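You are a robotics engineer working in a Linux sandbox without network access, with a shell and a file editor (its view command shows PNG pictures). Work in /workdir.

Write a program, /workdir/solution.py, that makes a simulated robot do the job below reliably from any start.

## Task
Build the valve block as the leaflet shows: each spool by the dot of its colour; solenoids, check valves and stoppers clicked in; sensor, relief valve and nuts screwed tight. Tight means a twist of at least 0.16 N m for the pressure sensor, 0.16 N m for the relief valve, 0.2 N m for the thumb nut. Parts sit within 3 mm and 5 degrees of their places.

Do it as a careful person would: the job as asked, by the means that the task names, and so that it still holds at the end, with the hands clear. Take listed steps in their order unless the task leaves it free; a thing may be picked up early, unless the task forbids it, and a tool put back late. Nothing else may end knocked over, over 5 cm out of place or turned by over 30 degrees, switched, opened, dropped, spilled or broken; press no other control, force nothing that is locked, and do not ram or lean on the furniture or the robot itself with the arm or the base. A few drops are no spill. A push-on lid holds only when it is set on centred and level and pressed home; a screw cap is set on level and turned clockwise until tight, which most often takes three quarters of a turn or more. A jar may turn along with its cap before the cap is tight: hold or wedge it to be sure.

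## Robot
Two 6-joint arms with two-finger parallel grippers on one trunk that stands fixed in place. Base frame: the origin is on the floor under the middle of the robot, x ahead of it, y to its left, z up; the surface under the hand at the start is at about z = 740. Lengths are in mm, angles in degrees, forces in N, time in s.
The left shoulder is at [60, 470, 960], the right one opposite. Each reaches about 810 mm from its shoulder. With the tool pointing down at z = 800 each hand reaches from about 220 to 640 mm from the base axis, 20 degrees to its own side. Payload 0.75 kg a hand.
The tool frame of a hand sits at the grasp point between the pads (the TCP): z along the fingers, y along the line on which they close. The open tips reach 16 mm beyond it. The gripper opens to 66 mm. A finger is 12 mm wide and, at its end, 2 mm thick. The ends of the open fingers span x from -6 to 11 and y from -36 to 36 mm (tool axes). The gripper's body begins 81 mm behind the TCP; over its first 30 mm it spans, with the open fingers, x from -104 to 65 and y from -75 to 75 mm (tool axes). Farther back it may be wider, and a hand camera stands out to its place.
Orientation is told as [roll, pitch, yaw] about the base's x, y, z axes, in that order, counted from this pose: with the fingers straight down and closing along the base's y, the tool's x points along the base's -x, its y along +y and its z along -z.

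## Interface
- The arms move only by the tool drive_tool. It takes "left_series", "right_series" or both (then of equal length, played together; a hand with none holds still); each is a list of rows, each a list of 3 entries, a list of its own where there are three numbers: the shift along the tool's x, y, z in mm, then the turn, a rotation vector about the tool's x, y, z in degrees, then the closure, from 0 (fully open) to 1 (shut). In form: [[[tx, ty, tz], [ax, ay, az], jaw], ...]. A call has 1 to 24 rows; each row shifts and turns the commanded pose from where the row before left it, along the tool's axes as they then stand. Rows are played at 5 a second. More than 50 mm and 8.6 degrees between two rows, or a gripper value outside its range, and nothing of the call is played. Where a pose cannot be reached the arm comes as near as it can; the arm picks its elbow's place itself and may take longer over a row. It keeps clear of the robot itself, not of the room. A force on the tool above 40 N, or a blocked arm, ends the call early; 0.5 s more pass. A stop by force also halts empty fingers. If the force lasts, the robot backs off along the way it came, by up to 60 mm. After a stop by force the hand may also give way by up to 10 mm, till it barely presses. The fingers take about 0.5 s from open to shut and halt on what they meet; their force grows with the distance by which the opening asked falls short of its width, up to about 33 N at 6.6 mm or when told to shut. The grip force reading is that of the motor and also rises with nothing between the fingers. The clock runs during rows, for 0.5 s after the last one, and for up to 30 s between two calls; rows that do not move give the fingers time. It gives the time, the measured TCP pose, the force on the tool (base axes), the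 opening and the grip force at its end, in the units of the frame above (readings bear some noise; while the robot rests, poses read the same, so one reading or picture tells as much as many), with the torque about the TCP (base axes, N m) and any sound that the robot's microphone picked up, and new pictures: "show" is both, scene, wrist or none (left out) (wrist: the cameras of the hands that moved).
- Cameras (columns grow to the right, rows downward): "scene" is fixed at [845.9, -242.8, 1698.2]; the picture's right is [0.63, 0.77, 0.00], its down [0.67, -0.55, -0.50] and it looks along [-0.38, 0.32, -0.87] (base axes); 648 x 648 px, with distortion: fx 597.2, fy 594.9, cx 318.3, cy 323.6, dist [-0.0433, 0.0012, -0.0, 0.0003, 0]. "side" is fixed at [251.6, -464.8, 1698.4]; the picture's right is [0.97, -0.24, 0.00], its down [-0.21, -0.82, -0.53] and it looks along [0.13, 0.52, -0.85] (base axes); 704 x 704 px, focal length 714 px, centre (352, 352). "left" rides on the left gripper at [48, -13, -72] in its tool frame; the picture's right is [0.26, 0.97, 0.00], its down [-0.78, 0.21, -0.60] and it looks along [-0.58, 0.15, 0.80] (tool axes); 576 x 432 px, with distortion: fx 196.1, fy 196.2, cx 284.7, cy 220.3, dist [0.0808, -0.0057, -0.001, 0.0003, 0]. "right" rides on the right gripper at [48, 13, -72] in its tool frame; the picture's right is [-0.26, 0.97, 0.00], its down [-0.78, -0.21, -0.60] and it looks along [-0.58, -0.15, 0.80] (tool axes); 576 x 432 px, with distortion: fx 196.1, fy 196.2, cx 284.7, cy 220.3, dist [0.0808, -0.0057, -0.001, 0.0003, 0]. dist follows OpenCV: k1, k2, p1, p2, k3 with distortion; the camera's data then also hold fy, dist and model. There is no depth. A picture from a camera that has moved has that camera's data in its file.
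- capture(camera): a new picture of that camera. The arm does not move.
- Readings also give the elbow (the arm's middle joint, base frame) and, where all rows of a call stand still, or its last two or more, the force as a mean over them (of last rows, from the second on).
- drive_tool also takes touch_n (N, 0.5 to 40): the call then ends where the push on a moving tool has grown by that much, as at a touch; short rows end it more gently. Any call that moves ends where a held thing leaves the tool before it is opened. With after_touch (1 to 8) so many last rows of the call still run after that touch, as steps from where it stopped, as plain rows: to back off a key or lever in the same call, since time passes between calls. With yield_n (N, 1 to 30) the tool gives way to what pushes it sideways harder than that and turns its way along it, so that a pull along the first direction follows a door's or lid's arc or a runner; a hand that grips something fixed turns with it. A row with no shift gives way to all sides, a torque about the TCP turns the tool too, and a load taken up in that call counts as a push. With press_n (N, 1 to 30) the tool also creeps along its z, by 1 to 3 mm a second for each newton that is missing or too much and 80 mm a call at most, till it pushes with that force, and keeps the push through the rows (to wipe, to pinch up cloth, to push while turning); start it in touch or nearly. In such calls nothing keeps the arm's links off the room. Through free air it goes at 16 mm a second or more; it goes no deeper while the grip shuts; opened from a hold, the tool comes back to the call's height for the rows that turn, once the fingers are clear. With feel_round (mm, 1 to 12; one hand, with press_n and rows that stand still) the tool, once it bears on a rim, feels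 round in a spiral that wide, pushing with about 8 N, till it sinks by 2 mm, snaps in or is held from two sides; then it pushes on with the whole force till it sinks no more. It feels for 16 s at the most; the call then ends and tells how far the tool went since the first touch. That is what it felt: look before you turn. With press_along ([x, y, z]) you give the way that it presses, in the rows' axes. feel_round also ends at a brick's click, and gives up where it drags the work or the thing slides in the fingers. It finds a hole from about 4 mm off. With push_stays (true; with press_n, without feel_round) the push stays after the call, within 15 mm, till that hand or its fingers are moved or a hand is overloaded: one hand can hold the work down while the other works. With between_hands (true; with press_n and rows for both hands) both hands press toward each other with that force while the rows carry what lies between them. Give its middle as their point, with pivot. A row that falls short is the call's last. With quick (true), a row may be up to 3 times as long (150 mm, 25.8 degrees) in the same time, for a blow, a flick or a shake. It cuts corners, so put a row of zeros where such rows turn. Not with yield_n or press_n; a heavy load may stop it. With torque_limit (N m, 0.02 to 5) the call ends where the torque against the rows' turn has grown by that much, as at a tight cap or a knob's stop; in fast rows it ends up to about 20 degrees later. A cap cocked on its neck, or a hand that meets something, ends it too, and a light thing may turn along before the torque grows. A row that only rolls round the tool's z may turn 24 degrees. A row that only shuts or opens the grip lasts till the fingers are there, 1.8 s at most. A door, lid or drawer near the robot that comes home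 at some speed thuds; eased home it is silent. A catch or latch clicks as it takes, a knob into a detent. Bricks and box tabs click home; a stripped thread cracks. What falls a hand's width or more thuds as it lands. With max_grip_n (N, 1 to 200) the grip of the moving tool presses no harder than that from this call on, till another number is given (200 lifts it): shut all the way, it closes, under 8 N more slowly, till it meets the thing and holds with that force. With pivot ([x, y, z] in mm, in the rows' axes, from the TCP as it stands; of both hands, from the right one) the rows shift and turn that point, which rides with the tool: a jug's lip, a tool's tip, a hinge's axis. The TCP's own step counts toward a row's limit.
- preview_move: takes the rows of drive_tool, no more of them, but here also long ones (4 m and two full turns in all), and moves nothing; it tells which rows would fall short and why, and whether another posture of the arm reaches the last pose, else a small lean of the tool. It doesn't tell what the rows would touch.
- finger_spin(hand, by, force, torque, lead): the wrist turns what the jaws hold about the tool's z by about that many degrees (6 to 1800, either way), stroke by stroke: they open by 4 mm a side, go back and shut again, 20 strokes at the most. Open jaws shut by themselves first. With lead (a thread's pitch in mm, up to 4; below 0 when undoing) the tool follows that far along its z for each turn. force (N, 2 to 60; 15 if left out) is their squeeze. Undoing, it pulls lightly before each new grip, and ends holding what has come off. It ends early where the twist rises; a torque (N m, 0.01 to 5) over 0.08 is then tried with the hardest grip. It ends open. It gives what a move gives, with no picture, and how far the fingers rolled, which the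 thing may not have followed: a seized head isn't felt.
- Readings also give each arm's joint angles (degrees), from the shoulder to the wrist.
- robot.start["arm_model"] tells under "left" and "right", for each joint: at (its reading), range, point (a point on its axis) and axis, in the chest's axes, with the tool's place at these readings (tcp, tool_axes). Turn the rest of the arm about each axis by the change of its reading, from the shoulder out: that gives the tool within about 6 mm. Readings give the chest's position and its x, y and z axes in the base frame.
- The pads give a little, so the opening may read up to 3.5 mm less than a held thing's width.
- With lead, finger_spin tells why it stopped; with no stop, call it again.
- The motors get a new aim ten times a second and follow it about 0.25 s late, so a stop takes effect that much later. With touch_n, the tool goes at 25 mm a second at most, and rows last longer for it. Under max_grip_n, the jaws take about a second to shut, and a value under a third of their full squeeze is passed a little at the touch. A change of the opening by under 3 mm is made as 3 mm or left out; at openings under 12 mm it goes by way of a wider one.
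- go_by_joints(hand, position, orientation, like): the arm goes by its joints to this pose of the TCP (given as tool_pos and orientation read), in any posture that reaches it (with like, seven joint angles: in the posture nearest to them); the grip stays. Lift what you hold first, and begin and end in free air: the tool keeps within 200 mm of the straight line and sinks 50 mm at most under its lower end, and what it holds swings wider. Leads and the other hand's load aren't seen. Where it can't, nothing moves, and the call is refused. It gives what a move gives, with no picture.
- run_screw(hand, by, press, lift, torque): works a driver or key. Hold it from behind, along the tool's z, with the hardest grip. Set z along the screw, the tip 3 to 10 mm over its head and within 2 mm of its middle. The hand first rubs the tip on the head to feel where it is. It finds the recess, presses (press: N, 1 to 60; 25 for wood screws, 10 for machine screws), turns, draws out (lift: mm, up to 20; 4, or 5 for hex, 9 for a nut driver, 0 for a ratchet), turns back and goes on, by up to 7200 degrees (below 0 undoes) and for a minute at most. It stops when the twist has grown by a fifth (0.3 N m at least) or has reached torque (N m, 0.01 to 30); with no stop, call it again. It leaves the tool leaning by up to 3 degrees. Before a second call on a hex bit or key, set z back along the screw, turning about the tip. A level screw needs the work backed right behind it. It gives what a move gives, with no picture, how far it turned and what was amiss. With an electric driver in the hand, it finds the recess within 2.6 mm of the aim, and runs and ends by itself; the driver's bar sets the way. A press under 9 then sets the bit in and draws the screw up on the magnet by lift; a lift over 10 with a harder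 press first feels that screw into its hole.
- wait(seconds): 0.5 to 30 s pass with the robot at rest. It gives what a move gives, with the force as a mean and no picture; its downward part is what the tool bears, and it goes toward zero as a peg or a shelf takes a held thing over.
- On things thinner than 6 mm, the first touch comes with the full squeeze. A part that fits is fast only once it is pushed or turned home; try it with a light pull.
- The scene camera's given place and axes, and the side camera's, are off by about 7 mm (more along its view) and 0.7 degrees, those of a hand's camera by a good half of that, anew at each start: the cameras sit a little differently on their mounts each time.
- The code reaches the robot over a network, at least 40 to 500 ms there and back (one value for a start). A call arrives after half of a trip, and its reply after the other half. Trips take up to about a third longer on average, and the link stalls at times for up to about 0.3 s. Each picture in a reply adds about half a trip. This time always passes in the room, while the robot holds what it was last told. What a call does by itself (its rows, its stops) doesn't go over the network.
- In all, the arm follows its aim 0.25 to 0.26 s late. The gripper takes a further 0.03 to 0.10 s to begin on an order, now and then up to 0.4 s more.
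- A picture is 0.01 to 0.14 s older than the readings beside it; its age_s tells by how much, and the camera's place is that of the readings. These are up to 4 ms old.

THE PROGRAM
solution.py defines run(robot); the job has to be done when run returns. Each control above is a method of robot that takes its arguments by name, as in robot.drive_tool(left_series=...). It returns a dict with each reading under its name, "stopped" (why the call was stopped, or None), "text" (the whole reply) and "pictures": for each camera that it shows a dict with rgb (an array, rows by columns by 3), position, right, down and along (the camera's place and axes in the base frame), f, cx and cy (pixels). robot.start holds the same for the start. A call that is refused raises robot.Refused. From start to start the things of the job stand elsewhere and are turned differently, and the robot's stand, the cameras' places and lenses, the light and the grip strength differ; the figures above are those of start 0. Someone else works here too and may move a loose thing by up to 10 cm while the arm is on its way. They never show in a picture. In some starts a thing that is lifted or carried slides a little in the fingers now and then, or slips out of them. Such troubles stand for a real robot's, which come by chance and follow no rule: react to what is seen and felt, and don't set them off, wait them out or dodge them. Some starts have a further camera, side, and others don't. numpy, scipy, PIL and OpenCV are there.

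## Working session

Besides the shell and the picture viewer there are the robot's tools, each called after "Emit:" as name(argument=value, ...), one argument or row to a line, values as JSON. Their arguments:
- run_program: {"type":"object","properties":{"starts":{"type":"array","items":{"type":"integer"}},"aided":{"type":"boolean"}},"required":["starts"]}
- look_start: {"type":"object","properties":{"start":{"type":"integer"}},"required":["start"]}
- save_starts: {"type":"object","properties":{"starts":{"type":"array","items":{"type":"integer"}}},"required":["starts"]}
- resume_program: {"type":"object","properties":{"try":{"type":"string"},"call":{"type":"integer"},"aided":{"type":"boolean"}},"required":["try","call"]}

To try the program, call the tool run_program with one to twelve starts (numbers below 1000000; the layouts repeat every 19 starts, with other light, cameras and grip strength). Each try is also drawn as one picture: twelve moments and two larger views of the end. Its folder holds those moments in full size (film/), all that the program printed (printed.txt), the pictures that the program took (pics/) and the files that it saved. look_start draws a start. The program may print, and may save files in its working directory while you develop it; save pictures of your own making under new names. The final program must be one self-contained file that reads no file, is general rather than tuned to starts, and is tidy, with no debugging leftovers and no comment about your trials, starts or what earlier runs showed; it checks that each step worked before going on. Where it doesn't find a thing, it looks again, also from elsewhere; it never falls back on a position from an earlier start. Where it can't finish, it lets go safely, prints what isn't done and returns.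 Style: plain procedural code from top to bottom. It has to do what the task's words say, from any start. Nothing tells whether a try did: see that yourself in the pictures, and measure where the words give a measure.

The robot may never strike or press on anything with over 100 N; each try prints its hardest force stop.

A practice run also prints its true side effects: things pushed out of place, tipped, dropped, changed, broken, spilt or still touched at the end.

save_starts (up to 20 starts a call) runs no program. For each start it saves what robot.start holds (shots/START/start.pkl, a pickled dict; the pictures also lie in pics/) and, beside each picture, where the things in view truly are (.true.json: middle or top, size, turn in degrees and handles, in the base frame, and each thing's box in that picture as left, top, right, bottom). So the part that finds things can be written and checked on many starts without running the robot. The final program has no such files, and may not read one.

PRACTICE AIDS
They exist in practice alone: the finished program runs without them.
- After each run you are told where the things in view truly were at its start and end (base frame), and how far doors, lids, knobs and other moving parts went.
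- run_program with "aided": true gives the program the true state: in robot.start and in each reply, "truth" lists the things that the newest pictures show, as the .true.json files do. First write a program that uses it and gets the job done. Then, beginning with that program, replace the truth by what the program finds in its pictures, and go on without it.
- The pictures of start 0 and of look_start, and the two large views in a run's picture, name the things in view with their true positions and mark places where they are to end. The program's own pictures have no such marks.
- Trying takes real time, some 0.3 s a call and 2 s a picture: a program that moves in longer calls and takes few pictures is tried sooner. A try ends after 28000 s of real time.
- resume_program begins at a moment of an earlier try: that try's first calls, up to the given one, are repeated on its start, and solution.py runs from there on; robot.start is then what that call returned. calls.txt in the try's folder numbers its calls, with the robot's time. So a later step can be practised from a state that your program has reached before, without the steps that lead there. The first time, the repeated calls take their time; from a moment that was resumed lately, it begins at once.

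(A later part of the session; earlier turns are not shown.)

Emit:
run_program(
  starts=[125,126,127,128,129,130,131,132,133,134,135,136],
)

```text
start 125: the program ran to its end; ended at 1555 s after 661 calls; force stops 0; side effects: none; picture: runs/039_start125/film.png
truly, at the start (base frame, mm): red spool middle [355.0, 233.0, 764.0], turned 95.0 degrees; blue spool middle [460.0, 462.0, 768.0], turned -90.0 degrees; red spool middle [469.0, 242.0, 760.0], turned 72.0 degrees; blue spool middle [414.0, 472.0, 764.0], turned 36.0 degrees; oil strainer middle [635.0, 148.0, 763.0], turned 77.0 degrees; retaining strap middle [320.0, 100.0, 758.0], turned -90.0 degrees; shift solenoid middle [469.0, 588.0, 754.0], turned -18.0 degrees; shift solenoid middle [294.0, 282.0, 754.0], turned -9.0 degrees; shift solenoid middle [571.0, 155.0, 754.0], turned 97.0 degrees; shift solenoid middle [292.0, 364.0, 754.0], turned 102.0 degrees; check valve middle [354.0, -107.0, 748.0], turned 115.0 degrees; port stopper middle [624.0, -95.0, 751.0], turned -15.0 degrees; thumb nut middle [418.0, -345.0, 753.0], turned 163.0 degrees; check valve middle [303.0, -159.0, 748.0], turned 73.0 degrees; port stopper middle [400.0, -120.0, 751.0], turned -164.0 degrees; thumb nut middle [605.0, -260.0, 753.0], turned 168.0 degrees
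truly, at the end (base frame, mm): red spool middle [467.0, 78.0, 784.0], turned 87.0 degrees; blue spool middle [467.0, 34.0, 784.0], turned -143.0 degrees; red spool middle [467.0, 166.0, 784.0], turned -101.0 degrees; blue spool middle [467.0, 122.0, 784.0], turned -2.0 degrees; oil strainer middle [417.0, 190.0, 784.0], turned 69.0 degrees; retaining strap middle [467.0, 100.0, 840.0], turned -90.0 degrees; shift solenoid middle [467.0, 78.0, 820.0], turned -172.0 degrees; shift solenoid middle [467.0, 166.0, 820.0], turned 91.0 degrees; shift solenoid middle [467.0, 122.0, 820.0], turned -135.0 degrees; shift solenoid middle [467.0, 34.0, 820.0], turned 104.0 degrees; check valve middle [417.0, 154.0, 794.0], turned -130.0 degrees; port stopper middle [417.0, 118.0, 798.0], turned 15.0 degrees; thumb nut middle [467.0, 196.0, 857.0], turned 50.0 degrees; check valve middle [417.0, 46.0, 793.0], turned 161.0 degrees; port stopper middle [417.0, 82.0, 798.0], turned 167.0 degrees; thumb nut middle [467.0, 4.0, 857.0], turned 159.0 degrees
Trying again: the red spool did not go in
The nut is tight after 2235 degrees.
The nut is tight after 2212 degrees.
The sensor is tight after 1170 degrees.
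The relief valve is tight after 1110 degrees.
The valve block is built.

start 126: the program ran to its end; ended at 983 s after 392 calls; force stops 0; side effects: vb solenoid0 on the floor; picture: runs/039_start126/film.png
truly, at the start (base frame, mm): red spool middle [289.0, 297.0, 764.0], turned 126.0 degrees; blue spool middle [391.0, 477.0, 764.0], turned -18.0 degrees; red spool middle [459.0, 253.0, 764.0], turned -22.0 degrees; blue spool middle [364.0, 397.0, 764.0], turned 58.0 degrees; oil strainer middle [395.0, -103.0, 763.0], turned 3.0 degrees; retaining strap middle [320.0, 100.0, 758.0], turned -90.0 degrees; shift solenoid middle [381.0, 326.0, 754.0], turned -176.0 degrees; shift solenoid middle [287.0, 437.0, 754.0], turned 73.0 degrees; shift solenoid middle [621.0, 363.0, 754.0], turned -129.0 degrees; shift solenoid middle [545.0, 103.0, 754.0], turned -106.0 degrees; check valve middle [374.0, -56.0, 748.0], turned -71.0 degrees; port stopper middle [264.0, -59.0, 751.0], turned 146.0 degrees; thumb nut middle [416.0, -158.0, 753.0], turned -120.0 degrees; check valve middle [318.0, -125.0, 748.0], turned -151.0 degrees; port stopper middle [361.0, -277.0, 751.0], turned -162.0 degrees; thumb nut middle [559.0, -291.0, 754.0], turned 106.0 degrees
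truly, at the end (base frame, mm): red spool middle [467.0, 78.0, 784.0], turned 120.0 degrees; blue spool middle [467.0, 122.0, 784.0], turned -55.0 degrees; red spool middle [467.0, 166.0, 784.0], turned -82.0 degrees; blue spool middle [467.0, 34.0, 784.0], turned -9.0 degrees; oil strainer middle [395.0, -103.0, 763.0], turned 3.0 degrees; retaining strap middle [320.0, 100.0, 758.0], turned -90.0 degrees; shift solenoid middle [-284.0, 70.0, 14.0], turned -89.0 degrees; shift solenoid middle [467.0, 122.0, 820.0], turned -134.0 degrees; shift solenoid middle [467.0, 166.0, 820.0], turned 90.0 degrees; shift solenoid middle [467.0, 34.0, 820.0], turned 178.0 degrees; check valve middle [374.0, -56.0, 748.0], turned -71.0 degrees; port stopper middle [264.0, -59.0, 751.0], turned 146.0 degrees; thumb nut middle [416.0, -158.0, 753.0], turned -120.0 degrees; check valve middle [318.0, -125.0, 748.0], turned -151.0 degrees; port stopper middle [361.0, -277.0, 751.0], turned -162.0 degrees; thumb nut middle [559.0, -291.0, 754.0], turned 106.0 degrees
Trying again: the solenoid slipped in the fingers
Trying again: the arm was stopped on its way: stopped in row 7 (left hand): the held thing left the tool; the commanded pose is now the measured one
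Trying again: the arm was stopped on its way: stopped in row 7 (left hand): the held thing left the tool; the commanded pose is now the measured one
Trying again: the arm was stopped on its way: stopped in row 13 (left hand): the held thing left the tool; the commanded pose is now the measured one
Not done: solenoid, strap, nut, nut, strainer, sensor, relief valve, check valve, check valve, stopper, stopper

start 127: the program ran to its end; ended at 1315 s after 640 calls; force stops 0; side effects: none; picture: runs/039_start127/film.png
truly, at the start (base frame, mm): red spool middle [275.0, 31.0, 764.0], turned -162.0 degrees; blue spool middle [426.0, 191.0, 764.0], turned -174.0 degrees; red spool middle [271.0, -99.0, 764.0], turned -114.0 degrees; blue spool middle [274.0, 91.0, 764.0], turned -143.0 degrees; oil strainer middle [566.0, -171.0, 763.0], turned 45.0 degrees; retaining strap middle [320.0, -200.0, 758.0], turned -90.0 degrees; shift solenoid middle [373.0, 259.0, 754.0], turned -98.0 degrees; shift solenoid middle [638.0, 138.0, 754.0], turned 136.0 degrees; shift solenoid middle [280.0, -30.0, 754.0], turned 140.0 degrees; shift solenoid middle [337.0, 48.0, 754.0], turned -40.0 degrees; check valve middle [286.0, -348.0, 748.0], turned -92.0 degrees; port stopper middle [275.0, -443.0, 751.0], turned -170.0 degrees; thumb nut middle [580.0, -388.0, 753.0], turned 4.0 degrees; check valve middle [268.0, -507.0, 748.0], turned -23.0 degrees; port stopper middle [354.0, -452.0, 751.0], turned 126.0 degrees; thumb nut middle [607.0, -321.0, 753.0], turned -130.0 degrees
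truly, at the end (base frame, mm): red spool middle [467.0, -134.0, 784.0], turned -149.0 degrees; blue spool middle [467.0, -266.0, 784.0], turned 152.0 degrees; red spool middle [467.0, -222.0, 784.0], turned -143.0 degrees; blue spool middle [467.0, -178.0, 784.0], turned -175.0 degrees; oil strainer middle [417.0, -110.0, 784.0], turned 49.0 degrees; retaining strap middle [467.0, -200.0, 840.0], turned -90.0 degrees; shift solenoid middle [467.0, -134.0, 820.0], turned 18.0 degrees; shift solenoid middle [467.0, -178.0, 820.0], turned 23.0 degrees; shift solenoid middle [467.0, -222.0, 820.0], turned 122.0 degrees; shift solenoid middle [467.0, -266.0, 820.0], turned 96.0 degrees; check valve middle [417.0, -254.0, 794.0], turned 124.0 degrees; port stopper middle [417.0, -182.0, 798.0], turned -177.0 degrees; thumb nut middle [467.0, -296.0, 857.0], turned 0.0 degrees; check valve middle [417.0, -146.0, 793.0], turned -122.0 degrees; port stopper middle [417.0, -218.0, 798.0], turned 133.0 degrees; thumb nut middle [467.0, -104.0, 857.0], turned -122.0 degrees
Trying again: the blue spool did not go in
The nut is tight after 2182 degrees.
The nut is tight after 2190 degrees.
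The sensor is tight after 1088 degrees.
The relief valve is tight after 1095 degrees.
The valve block is built.

start 128: the program ran to its end; ended at 1617 s after 670 calls; force stops 1, the hardest at 40 N; side effects: none; picture: runs/039_start128/film.png
truly, at the start (base frame, mm): red spool middle [460.0, 346.0, 768.0], turned -90.0 degrees; blue spool middle [471.0, 515.0, 764.0], turned -11.0 degrees; red spool middle [375.0, 292.0, 764.0], turned 34.0 degrees; blue spool middle [383.0, 365.0, 764.0], turned -171.0 degrees; oil strainer middle [578.0, -207.0, 763.0], turned 162.0 degrees; retaining strap middle [320.0, 100.0, 758.0], turned -90.0 degrees; shift solenoid middle [360.0, 441.0, 754.0], turned 126.0 degrees; shift solenoid middle [312.0, 356.0, 754.0], turned 33.0 degrees; shift solenoid middle [530.0, 174.0, 757.0], turned 23.0 degrees; shift solenoid middle [303.0, 271.0, 754.0], turned -32.0 degrees; check valve middle [416.0, -134.0, 748.0], turned -42.0 degrees; port stopper middle [360.0, -124.0, 751.0], turned -81.0 degrees; thumb nut middle [418.0, -303.0, 753.0], turned 3.0 degrees; check valve middle [458.0, -178.0, 759.0], turned -90.0 degrees; port stopper middle [520.0, -337.0, 751.0], turned -137.0 degrees; thumb nut middle [306.0, -172.0, 753.0], turned 174.0 degrees
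truly, at the end (base frame, mm): red spool middle [467.0, 166.0, 784.0], turned -128.0 degrees; blue spool middle [467.0, 122.0, 784.0], turned -53.0 degrees; red spool middle [467.0, 78.0, 784.0], turned 16.0 degrees; blue spool middle [467.0, 34.0, 784.0], turned 129.0 degrees; oil strainer middle [417.0, 190.0, 784.0], turned 129.0 degrees; retaining strap middle [467.0, 100.0, 840.0], turned -90.0 degrees; shift solenoid middle [467.0, 122.0, 820.0], turned 81.0 degrees; shift solenoid middle [467.0, 78.0, 820.0], turned 56.0 degrees; shift solenoid middle [467.0, 34.0, 820.0], turned 78.0 degrees; shift solenoid middle [467.0, 166.0, 820.0], turned 79.0 degrees; check valve middle [417.0, 46.0, 793.0], turned 164.0 degrees; port stopper middle [417.0, 118.0, 798.0], turned -65.0 degrees; thumb nut middle [467.0, 196.0, 857.0], turned 29.0 degrees; check valve middle [417.0, 154.0, 793.0], turned -175.0 degrees; port stopper middle [417.0, 82.0, 798.0], turned -130.0 degrees; thumb nut middle [467.0, 4.0, 857.0], turned 115.0 degrees
The nut is tight after 2235 degrees.
The nut is tight after 2220 degrees.
The sensor is tight after 1110 degrees.
The relief valve is tight after 1072 degrees.
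The valve block is built.

start 129: the program ran to its end; ended at 1408 s after 655 calls; force stops 0; side effects: none; picture: runs/039_start129/film.png
truly, at the start (base frame, mm): red spool middle [273.0, 271.0, 764.0], turned -98.0 degrees; blue spool middle [389.0, 370.0, 764.0], turned -138.0 degrees; red spool middle [366.0, 119.0, 764.0], turned 28.0 degrees; blue spool middle [423.0, 292.0, 764.0], turned 131.0 degrees; oil strainer middle [366.0, -181.0, 763.0], turned -94.0 degrees; retaining strap middle [320.0, 0.0, 758.0], turned -90.0 degrees; shift solenoid middle [635.0, 182.0, 754.0], turned 26.0 degrees; shift solenoid middle [537.0, 423.0, 754.0], turned 53.0 degrees; shift solenoid middle [290.0, 161.0, 754.0], turned -136.0 degrees; shift solenoid middle [621.0, 371.0, 754.0], turned -37.0 degrees; check valve middle [608.0, -36.0, 748.0], turned -128.0 degrees; port stopper middle [260.0, -235.0, 751.0], turned 145.0 degrees; thumb nut middle [603.0, -97.0, 753.0], turned 94.0 degrees; check valve middle [458.0, -278.0, 759.0], turned -90.0 degrees; port stopper middle [455.0, -150.0, 752.0], turned 147.0 degrees; thumb nut middle [331.0, -223.0, 753.0], turned -27.0 degrees
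truly, at the end (base frame, mm): red spool middle [467.0, -22.0, 784.0], turned 52.0 degrees; blue spool middle [467.0, -66.0, 784.0], turned -10.0 degrees; red spool middle [467.0, 66.0, 784.0], turned -16.0 degrees; oil strainer middle [417.0, 90.0, 784.0], turned 109.0 degrees; retaining strap middle [467.0, 0.0, 840.0], turned -90.0 degrees; shift solenoid middle [467.0, -22.0, 820.0], turned 101.0 degrees; shift solenoid middle [467.0, 66.0, 820.0], turned 88.0 degrees; shift solenoid middle [467.0, 22.0, 820.0], turned -171.0 degrees; shift solenoid middle [467.0, -66.0, 820.0], turned 123.0 degrees; check valve middle [417.0, 54.0, 793.0], turned -171.0 degrees; port stopper middle [417.0, 18.0, 798.0], turned -71.0 degrees; thumb nut middle [467.0, 96.0, 857.0], turned 63.0 degrees; thumb nut middle [467.0, -96.0, 857.0], turned -63.0 degrees; pressure sensor middle [417.0, 90.0, 815.0], turned -101.0 degrees
The nut is tight after 2190 degrees.
The nut is tight after 2220 degrees.
Trying again: the strainer did not go in
The sensor is tight after 1080 degrees.
The relief valve is tight after 1095 degrees.
The valve block is built.

start 130: the program ran to its end; ended at 1812 s after 856 calls; force stops 0; side effects: vb plug0 on the floor; picture: runs/039_start130/film.png
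truly, at the start (base frame, mm): red spool middle [460.0, 146.0, 768.0], turned -90.0 degrees; blue spool middle [580.0, 283.0, 764.0], turned -119.0 degrees; red spool middle [456.0, 53.0, 764.0], turned -7.0 degrees; blue spool middle [366.0, 205.0, 764.0], turned 15.0 degrees; oil strainer middle [551.0, -167.0, 763.0], turned 162.0 degrees; retaining strap middle [320.0, -100.0, 758.0], turned -90.0 degrees; shift solenoid middle [612.0, 149.0, 754.0], turned -107.0 degrees; shift solenoid middle [348.0, 145.0, 754.0], turned 97.0 degrees; shift solenoid middle [588.0, 43.0, 754.0], turned -62.0 degrees; shift solenoid middle [572.0, -47.0, 754.0], turned 49.0 degrees; check valve middle [293.0, -253.0, 748.0], turned 121.0 degrees; port stopper middle [326.0, -393.0, 751.0], turned 109.0 degrees; thumb nut middle [487.0, -225.0, 765.0], turned 72.0 degrees; check valve middle [380.0, -294.0, 748.0], turned 71.0 degrees; port stopper middle [425.0, -548.0, 751.0], turned 178.0 degrees; thumb nut middle [568.0, -255.0, 753.0], turned 170.0 degrees
truly, at the end (base frame, mm): red spool middle [467.0, -34.0, 784.0], turned -146.0 degrees; blue spool middle [467.0, -78.0, 784.0], turned -176.0 degrees; red spool middle [467.0, -122.0, 784.0], turned 1.0 degrees; blue spool middle [467.0, -166.0, 784.0], turned -135.0 degrees; oil strainer middle [417.0, -10.0, 784.0], turned 131.0 degrees; retaining strap middle [468.0, -100.0, 840.0], turned -90.0 degrees; shift solenoid middle [467.0, -34.0, 820.0], turned 81.0 degrees; shift solenoid middle [467.0, -78.0, 820.0], turned 141.0 degrees; shift solenoid middle [467.0, -166.0, 820.0], turned -33.0 degrees; shift solenoid middle [467.0, -122.0, 820.0], turned -10.0 degrees; check valve middle [417.0, -154.0, 793.0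], turned 102.0 degrees; port stopper middle [309.0, -158.0, 10.0], turned -19.0 degrees; thumb nut middle [467.0, -4.0, 857.0], turned 15.0 degrees; check valve middle [417.0, -46.0, 793.0], turned -103.0 degrees; port stopper middle [417.0, -82.0, 798.0], turned -159.0 degrees; thumb nut middle [467.0, -196.0, 857.0], turned 152.0 degrees
Trying again: the solenoid slipped in the fingers
Trying again: the fingers missed the solenoid
The nut is tight after 2242 degrees.
The nut is tight after 2452 degrees.
The sensor is tight after 1178 degrees.
The relief valve is tight after 1095 degrees.
Trying again: the arm was stopped on its way: stopped in row 7 (right hand): the held thing left the tool; the commanded pose is now the measured one
Not done: stopper

start 131: the program ran to its end; ended at 1855 s after 781 calls; force stops 0; side effects: none; picture: runs/039_start131/film.png
truly, at the start (base frame, mm): red spool middle [351.0, 111.0, 764.0], turned -116.0 degrees; blue spool middle [554.0, 317.0, 764.0], turned 138.0 degrees; red spool middle [392.0, 96.0, 764.0], turned 19.0 degrees; blue spool middle [269.0, 163.0, 764.0], turned 166.0 degrees; oil strainer middle [347.0, -399.0, 763.0], turned 4.0 degrees; retaining strap middle [320.0, -100.0, 758.0], turned -90.0 degrees; shift solenoid middle [273.0, 68.0, 754.0], turned -86.0 degrees; shift solenoid middle [668.0, 110.0, 754.0], turned -4.0 degrees; shift solenoid middle [300.0, 328.0, 754.0], turned 7.0 degrees; shift solenoid middle [624.0, 195.0, 754.0], turned -33.0 degrees; check valve middle [454.0, -250.0, 748.0], turned -131.0 degrees; port stopper middle [614.0, -352.0, 751.0], turned 102.0 degrees; thumb nut middle [503.0, -346.0, 769.0], turned 64.0 degrees; check valve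 middle [567.0, -371.0, 748.0], turned 41.0 degrees; port stopper middle [303.0, -277.0, 751.0], turned 69.0 degrees; thumb nut middle [508.0, -535.0, 753.0], turned 82.0 degrees
truly, at the end (base frame, mm): red spool middle [467.0, -122.0, 784.0], turned -138.0 degrees; red spool middle [467.0, -34.0, 784.0], turned 3.0 degrees; blue spool middle [467.0, -78.0, 784.0], turned 146.0 degrees; oil strainer middle [417.0, -10.0, 784.0], turned 24.0 degrees; retaining strap middle [467.0, -100.0, 840.0], turned -90.0 degrees; shift solenoid middle [467.0, -34.0, 820.0], turned -88.0 degrees; shift solenoid middle [467.0, -122.0, 820.0], turned -80.0 degrees; shift solenoid middle [467.0, -78.0, 820.0], turned 143.0 degrees; shift solenoid middle [467.0, -166.0, 820.0], turned -80.0 degrees; check valve middle [454.0, -250.0, 748.0], turned -131.0 degrees; port stopper middle [614.0, -352.0, 751.0], turned 102.0 degrees; thumb nut middle [467.0, -4.0, 857.0], turned 66.0 degrees; check valve middle [417.0, -154.0, 793.0], turned 76.0 degrees; port stopper middle [303.0, -277.0, 751.0], turned 69.0 degrees; thumb nut middle [467.0, -196.0, 857.0], turned 93.0 degrees; pressure sensor middle [417.0, -10.0, 815.0], turned 149.0 degrees
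Trying again: the check valve can't be got at
Trying again: the fingers did not get down beside the check valve
Trying again: the fingers did not get down beside the check valve
Trying again: the fingers did not get down beside the check valve
Trying again: the fingers did not get down beside the check valve
Trying again: the fingers did not get down beside the check valve
The nut is tight after 2212 degrees.
The nut is tight after 2460 degrees.
The sensor is tight after 1110 degrees.
Trying again: the relief valve is not in its seat
The relief valve is tight after 1095 degrees.
Trying again: the check valve can't be got at
Trying again: the check valve can't be got at
Trying again: the check valve can't be got at
Trying again: the check valve can't be got at
Trying again: the check valve can't be got at
Trying again: the check valve can't be got at
Trying again: the check valve can't be got at
Trying again: the check valve can't be got at
Trying again: the check valve can't be got at
Trying again: the check valve can't be got at
Trying again: the check valve can't be got at
Trying again: the check valve can't be got at
Trying again: the check valve can't be got at
Trying again: the check valve can't be got at
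Not done: check valve, stopper, stopper

start 132: the program ran to its end; ended at 1374 s after 662 calls; force stops 1, the hardest at 40 N; side effects: none; picture: runs/039_start132/film.png
truly, at the start (base frame, mm): red spool middle [424.0, 386.0, 764.0], turned -100.0 degrees; blue spool middle [353.0, 354.0, 764.0], turned 9.0 degrees; red spool middle [368.0, 274.0, 764.0], turned -62.0 degrees; blue spool middle [460.0, 404.0, 768.0], turned -90.0 degrees; oil strainer middle [472.0, -364.0, 763.0], turned 60.0 degrees; retaining strap middle [320.0, 100.0, 758.0], turned -90.0 degrees; shift solenoid middle [386.0, 548.0, 754.0], turned -52.0 degrees; shift solenoid middle [625.0, 357.0, 754.0], turned -79.0 degrees; shift solenoid middle [572.0, 145.0, 754.0], turned -14.0 degrees; shift solenoid middle [583.0, -1.0, 754.0], turned -64.0 degrees; check valve middle [350.0, -43.0, 748.0], turned 71.0 degrees; port stopper middle [263.0, -215.0, 751.0], turned -160.0 degrees; thumb nut middle [372.0, -175.0, 753.0], turned 147.0 degrees; check valve middle [458.0, -178.0, 759.0], turned -90.0 degrees; port stopper middle [430.0, -333.0, 750.0], turned 48.0 degrees; thumb nut middle [604.0, -197.0, 753.0], turned -176.0 degrees
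truly, at the end (base frame, mm): blue spool middle [467.0, 122.0, 784.0], turned -6.0 degrees; red spool middle [467.0, 166.0, 784.0], turned -85.0 degrees; oil strainer middle [417.0, 190.0, 784.0], turned -11.0 degrees; retaining strap middle [467.0, 100.0, 840.0], turned -90.0 degrees; shift solenoid middle [467.0, 78.0, 820.0], turned 60.0 degrees; shift solenoid middle [467.0, 122.0, 820.0], turned 34.0 degrees; shift solenoid middle [467.0, 34.0, 820.0], turned 163.0 degrees; shift solenoid middle [467.0, 166.0, 820.0], turned 72.0 degrees; check valve middle [417.0, 46.0, 793.0], turned 168.0 degrees; port stopper middle [417.0, 82.0, 798.0], turned 68.0 degrees; thumb nut middle [467.0, 4.0, 857.0], turned 97.0 degrees; check valve middle [417.0, 154.0, 793.0], turned 28.0 degrees; port stopper middle [417.0, 118.0, 798.0], turned 26.0 degrees; thumb nut middle [467.0, 196.0, 857.0], turned -145.0 degrees; pressure sensor middle [417.0, 190.0, 815.0], turned -118.0 degrees; relief valve middle [417.0, 10.0, 803.0], turned 55.0 degrees
The nut is tight after 2272 degrees.
The nut is tight after 2212 degrees.
The sensor is tight after 1102 degrees.
The relief valve is tight after 1072 degrees.
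The valve block is built.

start 133: the program ran to its end; ended at 870 s after 354 calls; force stops 0; side effects: vb solenoid0 on the floor; picture: runs/039_start133/film.png
truly, at the start (base frame, mm): red spool middle [460.0, 346.0, 768.0], turned -90.0 degrees; blue spool middle [609.0, 486.0, 764.0], turned -44.0 degrees; red spool middle [485.0, 253.0, 764.0], turned -166.0 degrees; blue spool middle [460.0, 404.0, 768.0], turned -90.0 degrees; oil strainer middle [553.0, 138.0, 763.0], turned -94.0 degrees; retaining strap middle [320.0, 100.0, 758.0], turned -90.0 degrees; shift solenoid middle [675.0, 340.0, 754.0], turned -20.0 degrees; shift solenoid middle [277.0, 328.0, 754.0], turned 5.0 degrees; shift solenoid middle [353.0, 258.0, 754.0], turned 97.0 degrees; shift solenoid middle [597.0, 97.0, 754.0], turned -82.0 degrees; check valve middle [363.0, -65.0, 748.0], turned -12.0 degrees; port stopper middle [542.0, 52.0, 751.0], turned -148.0 degrees; thumb nut middle [305.0, -83.0, 753.0], turned -144.0 degrees; check valve middle [357.0, -234.0, 748.0], turned -83.0 degrees; port stopper middle [344.0, -133.0, 751.0], turned -49.0 degrees; thumb nut middle [351.0, -300.0, 753.0], turned -10.0 degrees
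truly, at the end (base frame, mm): red spool middle [467.0, 78.0, 784.0], turned -121.0 degrees; blue spool middle [467.0, 34.0, 784.0], turned -97.0 degrees; red spool middle [467.0, 166.0, 784.0], turned 134.0 degrees; blue spool middle [467.0, 122.0, 784.0], turned -121.0 degrees; oil strainer middle [553.0, 138.0, 763.0], turned -94.0 degrees; retaining strap middle [320.0, 100.0, 758.0], turned -90.0 degrees; shift solenoid middle [424.0, 659.0, 14.0], turned -15.0 degrees; shift solenoid middle [467.0, 34.0, 820.0], turned 67.0 degrees; shift solenoid middle [467.0, 122.0, 820.0], turned -137.0 degrees; shift solenoid middle [467.0, 166.0, 820.0], turned 86.0 degrees; check valve middle [363.0, -65.0, 748.0], turned -12.0 degrees; port stopper middle [274.0, -38.0, 751.0], turned -124.0 degrees; thumb nut middle [305.0, -83.0, 753.0], turned -144.0 degrees; check valve middle [357.0, -234.0, 748.0], turned -83.0 degrees; port stopper middle [344.0, -133.0, 751.0], turned -49.0 degrees; thumb nut middle [351.0, -300.0, 753.0], turned -10.0 degrees
Trying again: the arm was stopped on its way: stopped in row 11 (left hand): the held thing left the tool; the commanded pose is now the measured one
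Not done: solenoid, strap, nut, nut, strainer, sensor, relief valve, check valve, check valve, stopper, stopper

start 134: the program ran to its end; ended at 1402 s after 685 calls; force stops 0; side effects: none; picture: runs/039_start134/film.png
truly, at the start (base frame, mm): red spool middle [350.0, 332.0, 764.0], turned 164.0 degrees; blue spool middle [370.0, 419.0, 764.0], turned 121.0 degrees; red spool middle [368.0, 186.0, 764.0], turned -119.0 degrees; blue spool middle [353.0, 379.0, 764.0], turned 154.0 degrees; oil strainer middle [675.0, -265.0, 763.0], turned 76.0 degrees; retaining strap middle [370.0, 50.0, 758.0], turned -90.0 degrees; shift solenoid middle [476.0, 512.0, 754.0], turned -144.0 degrees; shift solenoid middle [600.0, 32.0, 754.0], turned -49.0 degrees; shift solenoid middle [628.0, 163.0, 754.0], turned 68.0 degrees; shift solenoid middle [691.0, 484.0, 754.0], turned 23.0 degrees; check valve middle [413.0, -194.0, 748.0], turned 9.0 degrees; port stopper middle [654.0, -91.0, 751.0], turned 47.0 degrees; thumb nut middle [412.0, -35.0, 753.0], turned 58.0 degrees; check valve middle [354.0, -219.0, 748.0], turned 99.0 degrees; port stopper middle [685.0, -328.0, 751.0], turned 32.0 degrees; thumb nut middle [556.0, -380.0, 753.0], turned 92.0 degrees
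truly, at the end (base frame, mm): red spool middle [517.0, 28.0, 784.0], turned -16.0 degrees; blue spool middle [517.0, -16.0, 784.0], turned -62.0 degrees; red spool middle [517.0, 116.0, 784.0], turned -164.0 degrees; blue spool middle [517.0, 72.0, 784.0], turned -95.0 degrees; oil strainer middle [467.0, 140.0, 784.0], turned 131.0 degrees; retaining strap middle [517.0, 50.0, 840.0], turned -90.0 degrees; shift solenoid middle [517.0, 28.0, 820.0], turned 115.0 degrees; shift solenoid middle [517.0, -16.0, 820.0], turned 141.0 degrees; shift solenoid middle [517.0, 72.0, 820.0], turned 128.0 degrees; shift solenoid middle [517.0, 116.0, 820.0], turned 30.0 degrees; check valve middle [467.0, -4.0, 793.0], turned 169.0 degrees; port stopper middle [467.0, 68.0, 798.0], turned 69.0 degrees; thumb nut middle [517.0, 146.0, 857.0], turned -82.0 degrees; check valve middle [467.0, 104.0, 794.0], turned -141.0 degrees; port stopper middle [467.0, 32.0, 798.0], turned 68.0 degrees; thumb nut middle [517.0, -46.0, 857.0], turned 90.0 degrees
Trying again: the arm was stopped on its way: stopped in row 10 (left hand): the held thing left the tool; the commanded pose is now the measured one
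The nut is tight after 2310 degrees.
The nut is tight after 2205 degrees.
The sensor is tight after 1110 degrees.
The relief valve is tight after 1132 degrees.
The valve block is built.

start 135: the program ran to its end; ended at 1561 s after 707 calls; force stops 0; side effects: vb relief on the floor; picture: runs/039_start135/film.png
truly, at the start (base frame, mm): red spool middle [377.0, 124.0, 764.0], turned -147.0 degrees; blue spool middle [346.0, 316.0, 764.0], turned -95.0 degrees; red spool middle [362.0, 9.0, 764.0], turned -95.0 degrees; blue spool middle [277.0, 120.0, 764.0], turned 116.0 degrees; oil strainer middle [277.0, -314.0, 763.0], turned 135.0 degrees; retaining strap middle [320.0, -100.0, 758.0], turned -90.0 degrees; shift solenoid middle [540.0, 329.0, 754.0], turned 47.0 degrees; shift solenoid middle [329.0, 134.0, 754.0], turned 102.0 degrees; shift solenoid middle [598.0, -138.0, 754.0], turned 9.0 degrees; shift solenoid middle [556.0, -43.0, 754.0], turned -116.0 degrees; check valve middle [371.0, -250.0, 748.0], turned -98.0 degrees; port stopper middle [319.0, -362.0, 751.0], turned 158.0 degrees; thumb nut middle [489.0, -444.0, 769.0], turned 170.0 degrees; check valve middle [304.0, -245.0, 748.0], turned 11.0 degrees; port stopper middle [362.0, -425.0, 751.0], turned 135.0 degrees; thumb nut middle [519.0, -496.0, 769.0], turned 130.0 degrees
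truly, at the end (base frame, mm): red spool middle [467.0, -34.0, 784.0], turned -165.0 degrees; blue spool middle [467.0, -166.0, 784.0], turned 37.0 degrees; red spool middle [467.0, -122.0, 784.0], turned -117.0 degrees; blue spool middle [467.0, -78.0, 784.0], turned 97.0 degrees; oil strainer middle [417.0, -10.0, 784.0], turned 179.0 degrees; retaining strap middle [467.0, -100.0, 840.0], turned -90.0 degrees; shift solenoid middle [467.0, -34.0, 820.0], turned -164.0 degrees; shift solenoid middle [467.0, -166.0, 820.0], turned 114.0 degrees; shift solenoid middle [467.0, -122.0, 820.0], turned -80.0 degrees; shift solenoid middle [467.0, -78.0, 820.0], turned 31.0 degrees; check valve middle [371.0, -250.0, 748.0], turned -98.0 degrees; port stopper middle [319.0, -362.0, 751.0], turned 158.0 degrees; thumb nut middle [467.0, -4.0, 857.0], turned -179.0 degrees; check valve middle [280.0, -162.0, 748.0], turned -120.0 degrees; port stopper middle [362.0, -425.0, 751.0], turned 135.0 degrees; thumb nut middle [467.0, -196.0, 857.0], turned 131.0 degrees
The nut is tight after 2205 degrees.
The nut is tight after 2198 degrees.
The sensor is tight after 1095 degrees.
Trying again: the relief valve is not in its seat
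Not done: relief valve, check valve, check valve, stopper, stopper

start 136: the program ran to its end; ended at 1788 s after 837 calls; force stops 0; side effects: none; picture: runs/039_start136/film.png
truly, at the start (base frame, mm): red spool middle [356.0, 313.0, 764.0], turned -63.0 degrees; blue spool middle [485.0, 544.0, 764.0], turned -15.0 degrees; red spool middle [304.0, 273.0, 764.0], turned 112.0 degrees; blue spool middle [429.0, 545.0, 764.0], turned -6.0 degrees; oil strainer middle [612.0, 283.0, 763.0], turned 47.0 degrees; retaining strap middle [370.0, 150.0, 758.0], turned -90.0 degrees; shift solenoid middle [441.0, 631.0, 754.0], turned 91.0 degrees; shift solenoid middle [633.0, 129.0, 754.0], turned -51.0 degrees; shift solenoid middle [427.0, 315.0, 757.0], turned 104.0 degrees; shift solenoid middle [450.0, 456.0, 754.0], turned 140.0 degrees; check valve middle [462.0, -16.0, 748.0], turned 104.0 degrees; port stopper middle [578.0, 32.0, 751.0], turned -22.0 degrees; thumb nut middle [444.0, -57.0, 753.0], turned -19.0 degrees; check valve middle [375.0, -122.0, 748.0], turned -54.0 degrees; port stopper middle [634.0, 25.0, 751.0], turned -88.0 degrees; thumb nut middle [555.0, -210.0, 769.0], turned -164.0 degrees
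truly, at the end (base frame, mm): red spool middle [517.0, 216.0, 784.0], turned 19.0 degrees; blue spool middle [517.0, 84.0, 784.0], turned -76.0 degrees; red spool middle [517.0, 128.0, 784.0], turned 112.0 degrees; blue spool middle [517.0, 172.0, 784.0], turned -52.0 degrees; retaining strap middle [517.0, 150.0, 840.0], turned -90.0 degrees; shift solenoid middle [517.0, 128.0, 820.0], turned -5.0 degrees; shift solenoid middle [517.0, 84.0, 820.0], turned 98.0 degrees; shift solenoid middle [517.0, 216.0, 820.0], turned 89.0 degrees; shift solenoid middle [517.0, 172.0, 820.0], turned 61.0 degrees; check valve middle [467.0, 96.0, 794.0], turned 106.0 degrees; port stopper middle [467.0, 168.0, 798.0], turned 77.0 degrees; thumb nut middle [517.0, 54.0, 857.0], turned -42.0 degrees; check valve middle [467.0, 204.0, 793.0], turned -129.0 degrees; port stopper middle [467.0, 132.0, 798.0], turned 72.0 degrees; thumb nut middle [517.0, 246.0, 857.0], turned -157.0 degrees; pressure sensor middle [467.0, 240.0, 815.0], turned -117.0 degrees
Trying again: the fingers missed the solenoid
Trying again: the fingers missed the solenoid
Trying again: the fingers missed the solenoid
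Trying again: the fingers missed the solenoid
Trying again: the red spool did not go in
The nut is tight after 2685 degrees.
The nut is tight after 2220 degrees.
The sensor is tight after 1095 degrees.
The relief valve is tight after 1102 degrees.
Trying again: the stopper did not go in
The valve block is built.
```

```bash
cd /workdir && cat src/60_handling.py | sed -n 1,330p
```

```text
# ---------------------------------------------------------------- taking up and putting down

def height_over(hand, p):
    return pose_now(hand)[0][2] - p[2]


def grasp_pose(move):
    """The grasp of a move with the tool pose for it, from where the part is now thought to be."""
    part = move["part"]
    held, axis = loosened(grasp(part["kind"], move["grasp"]), part["axis"], move["slip"])
    return (held,) + tool_for(held, part["p"], axis, move["line"])


def pick_cost(move, wider=0.0):
    (held, p, axes), part = grasp_pose(move), move["part"]
    return tool_cost(move["hand"], p[None], axes[None], HOVER, held["opening"][None] + wider, obstacles(part), floor_under(part["p"]))[0]


def look_before(move):
    """Goes over the part of a move and measures it and its neighbours. Tells whether the move still holds."""
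    hand, part = move["hand"], move["part"]
    (held, p, axes), cost, before = grasp_pose(move), pick_cost(move), dict(part)
    hover = postures(hand, p + way_in(axes) * HOVER, axes)
    set_order(hand)
    eye = camera_pose(hand, hover - ARM[hand]["error"][:6], ARM[hand]["error"])[0]
    views = [view for view in best_views(STATE["looks"], part["p"], 3)
             if np.linalg.norm(view["p"] - part["p"]) < 260 and angle_between(view["p"] - part["p"], eye - part["p"]) > 30][:1]
    views = views or look_from_aside(hand, part, [eye], hover)
    roomy = arm_clearance(hand, obstacles(), hover[None], finger_points(FULL_OPENING))[0] >= 8
    opening = FULL_OPENING if roomy else held["opening"]
    views.append(view_from(hand, hover, obstacles(), opening))
    if len(best_views(views, part["p"], 2)) < 2:
        views += look_from_aside(hand, part, [view["p"] for view in views], hover)
        ARM[hand]["jaw"] = closure(opening)
        travel(hand, hover, obstacles())
    review(views, part)
    STATE["looks"] = views if is_loose(part) else []
    moved, swung = np.linalg.norm(part["p"] - before["p"]), angle_between(part["axis"], before["axis"])
    if moved < 2 and swung < 110 / half_length(part["kind"]) and pick_cost(move) >= cost + 2.5:
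        part.update(p=before["p"], axis=before["axis"])
    return is_loose(part) and moved < 20 and swung < 12 and pick_cost(move) < cost + 2.5


def sink(hand, p, axes, way):
    """Goes the last bit down to a tool pose. Gives the height at which the tool stays over it."""
    above = max(height_over(hand, p), 1.0) / way[2]
    steer(hand, postures(hand, p + way * np.outer([0.7, 0.4, 0.2, 0.07, 0], above), axes))
    extra = 0.0
    for _ in range(2):
        if height_over(hand, p) > 0.8 and ARM[hand]["force"][2] < 8:
            extra += min(height_over(hand, p), 2.5)
            steer(hand, postures(hand, (p - UP * extra)[None], axes))
    return height_over(hand, p)


def withdraw(hand, height=HOVER, **options):
    """Lifts the tool clear of what lies between the fingers."""
    p, axes = pose_now(hand)
    path = posture(hand, p + way_in(axes) * np.outer([0.05, 0.12, 0.25, 0.45, 0.7, 1], height), axes)
    path = path[~np.isnan(path).any(1)]
    return steer(hand, path if len(path) else [joints_now(hand) - [0, 5, 0, 0, 0, 0]], **options)


def still_held(hand):
    held = ARM[hand]["held"]
    if not max(min(held["grip"], held["width"] - 1) - 3.5, 2.5) < ARM[hand]["width"] < held["grip"] + 3.5:
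        raise Trouble("the %s slipped in the fingers" % held["kind"])


def lift(hand, height=HOVER):
    """Lifts the held part, and lets go of it if it is stuck."""
    held, (p, axes) = ARM[hand]["held"], pose_now(hand)
    if withdraw(hand, height)["stopped"] and height_over(hand, p) < 10:
        STATE["loose"] = STATE["loose"] + [loose_part(held["kind"], p + axes @ held["p"], axes @ held["axis"])]
        let_go(hand)
        raise Trouble("the %s did not come up" % held["kind"])


def take_up(move):
    """Grips the part of a move and lifts it."""
    hand, part = move["hand"], move["part"]
    (held, p, axes), cost = grasp_pose(move), pick_cost(move)
    opening = held["opening"] + max(wider for wider in (0, 3, 6, 10) if pick_cost(move, wider) <= cost + 0.9)
    ARM[hand]["jaw"], STATE["looks"] = closure(opening), []
    part.update(sure=False, failed=part.get("failed", 0) + blame(hand, held))
    home_in(hand, p + way_in(axes) * 17, axes, GRIP_POINT, 1.8, way_in(axes))
    short = sink(hand, p, axes, way_in(axes))
    if short > np.clip(13 - held["depth"], 3.5, 5.5):
        withdraw(hand)
        raise Trouble("the fingers did not get down beside the " + part["kind"])
    if short > 1.5 and ARM[hand]["force"][2] > 5:
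        relax(hand)
    p, axes = pose_now(hand)
    set_opening(hand, 0, 3)
    p = p + UP * height_over(hand, p)
    thickest = max(held["width"], 2 * stack(part["kind"])[2].max() - 1.5)
    if not max(held["width"] - 7, 3) < ARM[hand]["width"] < thickest + 3:
        set_opening(hand, max(opening, ARM[hand]["width"] + 7), 2)
        withdraw(hand)
        raise Trouble("the fingers missed the " + part["kind"])
    if not any(move["slip"]) and not held["axis"][1]:
        held.update(p=axes.T @ (part["p"] - p) * [1, 0, 1], axis=unit(axes.T @ part["axis"] * [1, 0, 1]))
    ARM[hand]["held"] = {**held, "p": held["p"] * [1, 0, 1], "grip": ARM[hand]["width"], "origin": part, "line": move["line"]}
    STATE["loose"] = but(STATE["loose"], part)
    lift(hand)
    still_held(hand)


def let_go(hand, **options):
    """Opens the fingers as far as there is room for them and takes them away."""
    width = max(ARM[hand]["held"]["width"], ARM[hand]["width"])
    relax(hand)
    set_opening(hand, width + 7.5, 2)
    if ARM[hand]["width"] < width + 5.5:
        set_opening(hand, max(ARM[hand]["width"] - 1, width + 1), 2)
    ARM[hand]["held"] = None
    return withdraw(hand, **options)


def lower(hand, p, axes, goal, push=0.0, step=3.0):
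    """Leads the tool straight down to a height over p, with a push that grows on the way. Gives the height reached."""
    height = max(height_over(hand, p), goal)
    count = max(int((height - goal) / step) + 1, 3 if push else 1)
    share = np.arange(1, count + 1) / count
    steer(hand, postures(hand, p + np.outer(height + share * (goal - height), UP), axes), push=push * share)
    return height_over(hand, p)


def put_down(hand, end, line):
    """Sets the held part down on the bench. If it has swung up in the fingers, the tool goes on till it touches."""
    p, axes = tool_for(ARM[hand]["held"], end["p"], end["axis"], line)
    travel(hand, postures(hand, p + UP * HOVER, axes), obstacles(), 1, "wrist")
    steer(hand, postures(hand, p + np.outer([30, 18, 11, 7], UP), axes))
    if ARM[hand]["width"] < 2.5:
        raise Trouble("the %s fell out of the fingers" % end["kind"])
    room = (p + finger_points(ARM[hand]["width"]) @ axes.T)[..., 2].min() - floor_under(end["p"])
    for depth in [3, 5.5] + list(np.arange(10, room - 1, 4)):
        if lower(hand, p, axes, -depth) > 1.5 - depth:
            break
    STATE["loose"] = STATE["loose"] + [loose_part(end["kind"], end["p"], end["axis"])]
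    let_go(hand)


def clear_hands():
    """Sets down what a hand still holds, or notes where it has lost it. Failing that, a part goes back to where it lay."""
    for hand, arm in ARM.items():
        held, (p, axes) = arm["held"], pose_now(hand)
        if held is None:
            continue
        part = {"kind": held["kind"], "p": p + axes @ held["p"], "axis": axes @ held["axis"]}
        if arm["width"] < 2.5:
            arm["held"], STATE["last seen"][held["kind"]] = None, part["p"]
            withdraw(hand)
            continue
        held["tries"] = held.get("tries", int(np.linalg.norm(part["p"] - held["origin"]["p"]) < HOVER + 15)) + 1
        move = plan_move(part, seats_of(held["kind"]), 1, False, hand) if held["tries"] % 2 else {"cost": np.inf}
        put_down(hand, *((move["end"], move["end line"]) if np.isfinite(move["cost"]) else (held["origin"], held["line"])))


def push_aside(move):
    """Takes up the part of a move and pushes another one along the bench with it."""
    hand, pushed = move["hand"], move["pushed"]
    take_up(move)
    path, axes = tool_for(ARM[hand]["held"], move["path"], move["end axis"], move["end line"])
    travel(hand, postures(hand, path[0] + UP * HOVER, axes), obstacles())
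    still_held(hand)
    home_in(hand, path[0] + UP * 12, axes, GRIP_POINT, 2.0)
    if sink(hand, path[0], axes, UP) < 4:
        steer(hand, postures(hand, np.linspace(*path, int(np.linalg.norm(path[1] - path[0]) / 4) + 2), axes))
        pushed["p"] = pushed["p"] + move["shift"]
    pushed.update(sure=False, failed=0, pushed=True)
    withdraw(hand)


# ---------------------------------------------------------------- fitting

def feel_for_hole(hand, p, axes):
    """Lets the arm feel round for a hole. Gives the place p, shifted to where it found one."""
    relax(hand)
    if not play(hand, [], 3, press_n=10, feel_round=4, press_along=(axes.T @ -UP).tolist())["stopped"]:
        set_order(hand)
    return np.append(pose_now(hand)[0][:2], p[2])


def gets_past(hand, p, axes, depth):
    """Lowers the held part, with a light push if need be. Tells whether it gets down to a height over p, or clicks."""
    began = STATE["time"]
    return any(lower(hand, p, axes, depth - 1, push) < depth + 2 or STATE["click"] > began for push in (0, 5))


def find_hole(hand, kind, p, axes):
    """Comes down on a hole, and then on places round it, till the held part enters. Gives that place, or None."""
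    held, (meets, release, _) = ARM[hand]["held"], FITS[kind]
    tip = held["p"] - held["axis"] * half_length(kind) * (kind != "strap")
    for k in [0] + list(range(14)):
        place = p + about(2, 137.5 * k)[0] * 1.15 * np.sqrt(k)
        home_in(hand, place + UP * (meets + 5), axes, tip, 0.9)
        if height_over(hand, p) > max(meets, 0) + 12 or ARM[hand]["width"] < 2.5:
            break
        if gets_past(hand, place, axes, max(meets - 5, release)) or kind == "nut" and held_by_hole(hand):
            return place
    return None


def push_till_click(hand, kind, p, axes, began):
    """Pushes the held part home. Tells whether it clicked, or else stands so deep in its hole that it may be let go."""
    release = FITS[kind][1]
    for push in (8, 16, 21, 25):
        if STATE["click"] <= began and ARM[hand]["width"] > 2.5:
            if lower(hand, p, axes, max(release - 2, height_over(hand, p) - (14 if push < 10 else 4)), push, 4) > -3.5:
                break
    return STATE["click"] > began or height_over(hand, p) < 0.6 * release


def lead_in(hand, kind, p, axes):
    """Leads the held part from over its hole down to where it is let go. Tells whether it got far enough."""
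    release, began = FITS[kind][1], STATE["time"]
    p = find_hole(hand, kind, p, axes)
    if p is None:
        return False
    if kind in INNER_EDGES and STATE["click"] <= began:
        depth = max(INNER_EDGES[kind] - 5, release)
        if not gets_past(hand, p, axes, depth):
            p = feel_for_hole(hand, p, axes)
            if height_over(hand, p) > depth + 2.5 and STATE["click"] <= began:
                return False
    if kind in CLICKING:
        return push_till_click(hand, kind, p, axes, began)
    for push in (0, 4, 8):
        if height_over(hand, p) > release + 1.5:
            lower(hand, p, axes, max(release - 0.5, height_over(hand, p) - 14), push, 5)
    if height_over(hand, p) > release + 4:
        p = feel_for_hole(hand, p, axes)
    if height_over(hand, p) < release - 3:
        lower(hand, p, axes, release)
    return height_over(hand, p) < release + 4


def held_by_hole(hand):
    """Tries the held part gently to both sides. Tells whether its hole stops it, and leaves it in the middle."""
    relax(hand)
    p, axes = pose_now(hand)
    side, ends = unit(axes[:, 1] * [1, 1, 0]), []
    for shifts in ([2, 4, 6], [0, -3, -6]):
        steer(hand, postures(hand, p + np.outer(shifts, side), axes))
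        ends.append((pose_now(hand)[0] - p) @ side)
    steer(hand, postures(hand, p[None] + side * np.mean(ends), axes))
    return ends[0] - ends[1] < 4.5


def check_seated(hand, part, view):
    """Makes sure that a part is seen in its seat, in the view at hand or else in one more from aside."""
    for _ in range(2):
        rating = rated(part, [free_pixels(view, STATE["loose"])])
        if rating["share"] > -0.2 and rating["seen"] > 0.04:
            return
        view = (look_from_aside(hand, part, [view["p"]], joints_now(hand)) + [view])[0]
    if rated(part, [free_pixels(view, STATE["loose"])])["share"] < -0.2:
        take_back(part)


def put_in(hand, seat, line):
    """Brings the held part over its seat and leads it in."""
    held, kind, hover = ARM[hand]["held"], seat["kind"], max(FITS[seat["kind"]][0], 0) + 26
    p, axes = tool_for(held, raised_to(seat, 0), seat["axis"], line)
    travel(hand, postures(hand, p + UP * hover, axes), obstacles(), 1, "wrist")
    still_held(hand)
    began = STATE["time"]
    entered = lead_in(hand, kind, p, axes) and ARM[hand]["width"] > 2.5
    if not (entered and (STATE["click"] > began or held_by_hole(hand))):
        STATE["failed"][kind] = STATE["failed"].get(kind, 0) + blame(hand, held)
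        relax(hand)
        lift(hand, max(hover - height_over(hand, p), 15))
        raise Trouble("the %s did not go in" % kind)
    part = set_in(seat, STATE["click"] > began)
    STATE["fitted"].append(part)
    view = hand_view(hand, let_go(hand, rest=1, show="wrist"))
    if kind not in CLICKING:
        check_seated(hand, part, view)


def take_back(part):
    """Counts a part as loose again and finds out where it is."""
    loose = loose_part(part["kind"], part["p"], part["axis"])
    STATE["fitted"], STATE["loose"] = but(STATE["fitted"], part), STATE["loose"] + [loose]
    inspect(loose)
    raise Trouble("the %s is not in its seat" % part["kind"])


def press_home(part):
    """Pushes a part down with the shut fingertips till it clicks."""
    kind, began = part["kind"], STATE["time"]
    yaw, pitch = (a.ravel() for a in np.meshgrid(np.arange(-180, 180, 15.0), np.arange(-30, 31, 5.0)))
    axes = np.concatenate([tool_axes(yaw, pitch), tool_axes(yaw) @ about(0, pitch)])
    p, maps = part["p"] + UP * half_length(kind) - axes @ FINGERTIP, obstacles(part)
    costs = np.array([tool_cost(hand, p, axes, HOVER, 0 * p[:, 0], maps, TABLE_Z) for hand in SIDE])
    side, k = np.unravel_index((costs + STATE["random"].random(costs.shape) * part["attempts"]).argmin(), costs.shape)
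    hand, p, axes = list(SIDE)[side], p[k], axes[k]
    part["attempts"] += 1
    take_turn(hand)
    ARM[hand]["jaw"] = 1.0
    travel(hand, postures(hand, p + UP * HOVER, axes), obstacles())
    home_in(hand, p + UP * (4 - FITS[kind][2]), axes, FINGERTIP, 1.2)
    for push in (5, 16, 24, 30, 36):
        if STATE["click"] <= began and height_over(hand, p) > -4:
            lower(hand, p, axes, max(-1, height_over(hand, p) - (24 if push < 10 else 5)), push, 4)
    gone = height_over(hand, p) <= -4
    relax(hand)
    withdraw(hand)
    part["done"] = STATE["click"] > began
    if not part["done"] and (gone or part["attempts"] > 1):
        take_back(part)


def turning_grasp(part):
    """The hand, grasp and cross lines, in clockwise order, for the longest easy stroke round an upright part."""
    kind, maps, best = part["kind"], obstacles(part), (np.inf,)
    table, lines = grasps(kind), ring(48)[::-1]
    for index in np.nonzero(table["usual"] & (table["axis"][:, 2] < -0.75) & (table["cost"] == 0))[0]:
        held = grasp(kind, index)
        held["p"] = held["p"] - [3.5, 0, 0]
        p, axes = tool_for(held, part["seat"]["p"] - UP * 1.2, UP, lines)
        for hand in SIDE:
            costs = tool_cost(hand, p, axes, 33, np.full(len(p), held["width"] + 7.5), maps, STATE["fixture"]["block"][2])
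            q = posture(hand, p, axes)
            for count in (37, 31, 25, 22, 19, 16, 13, 10, 7):
                runs = (np.arange(len(p))[:, None] + np.arange(count)) % len(p)
                smooth = np.nan_to_num(np.abs(np.diff(q[runs], axis=1)), nan=99).max((1, 2)) < 25
```

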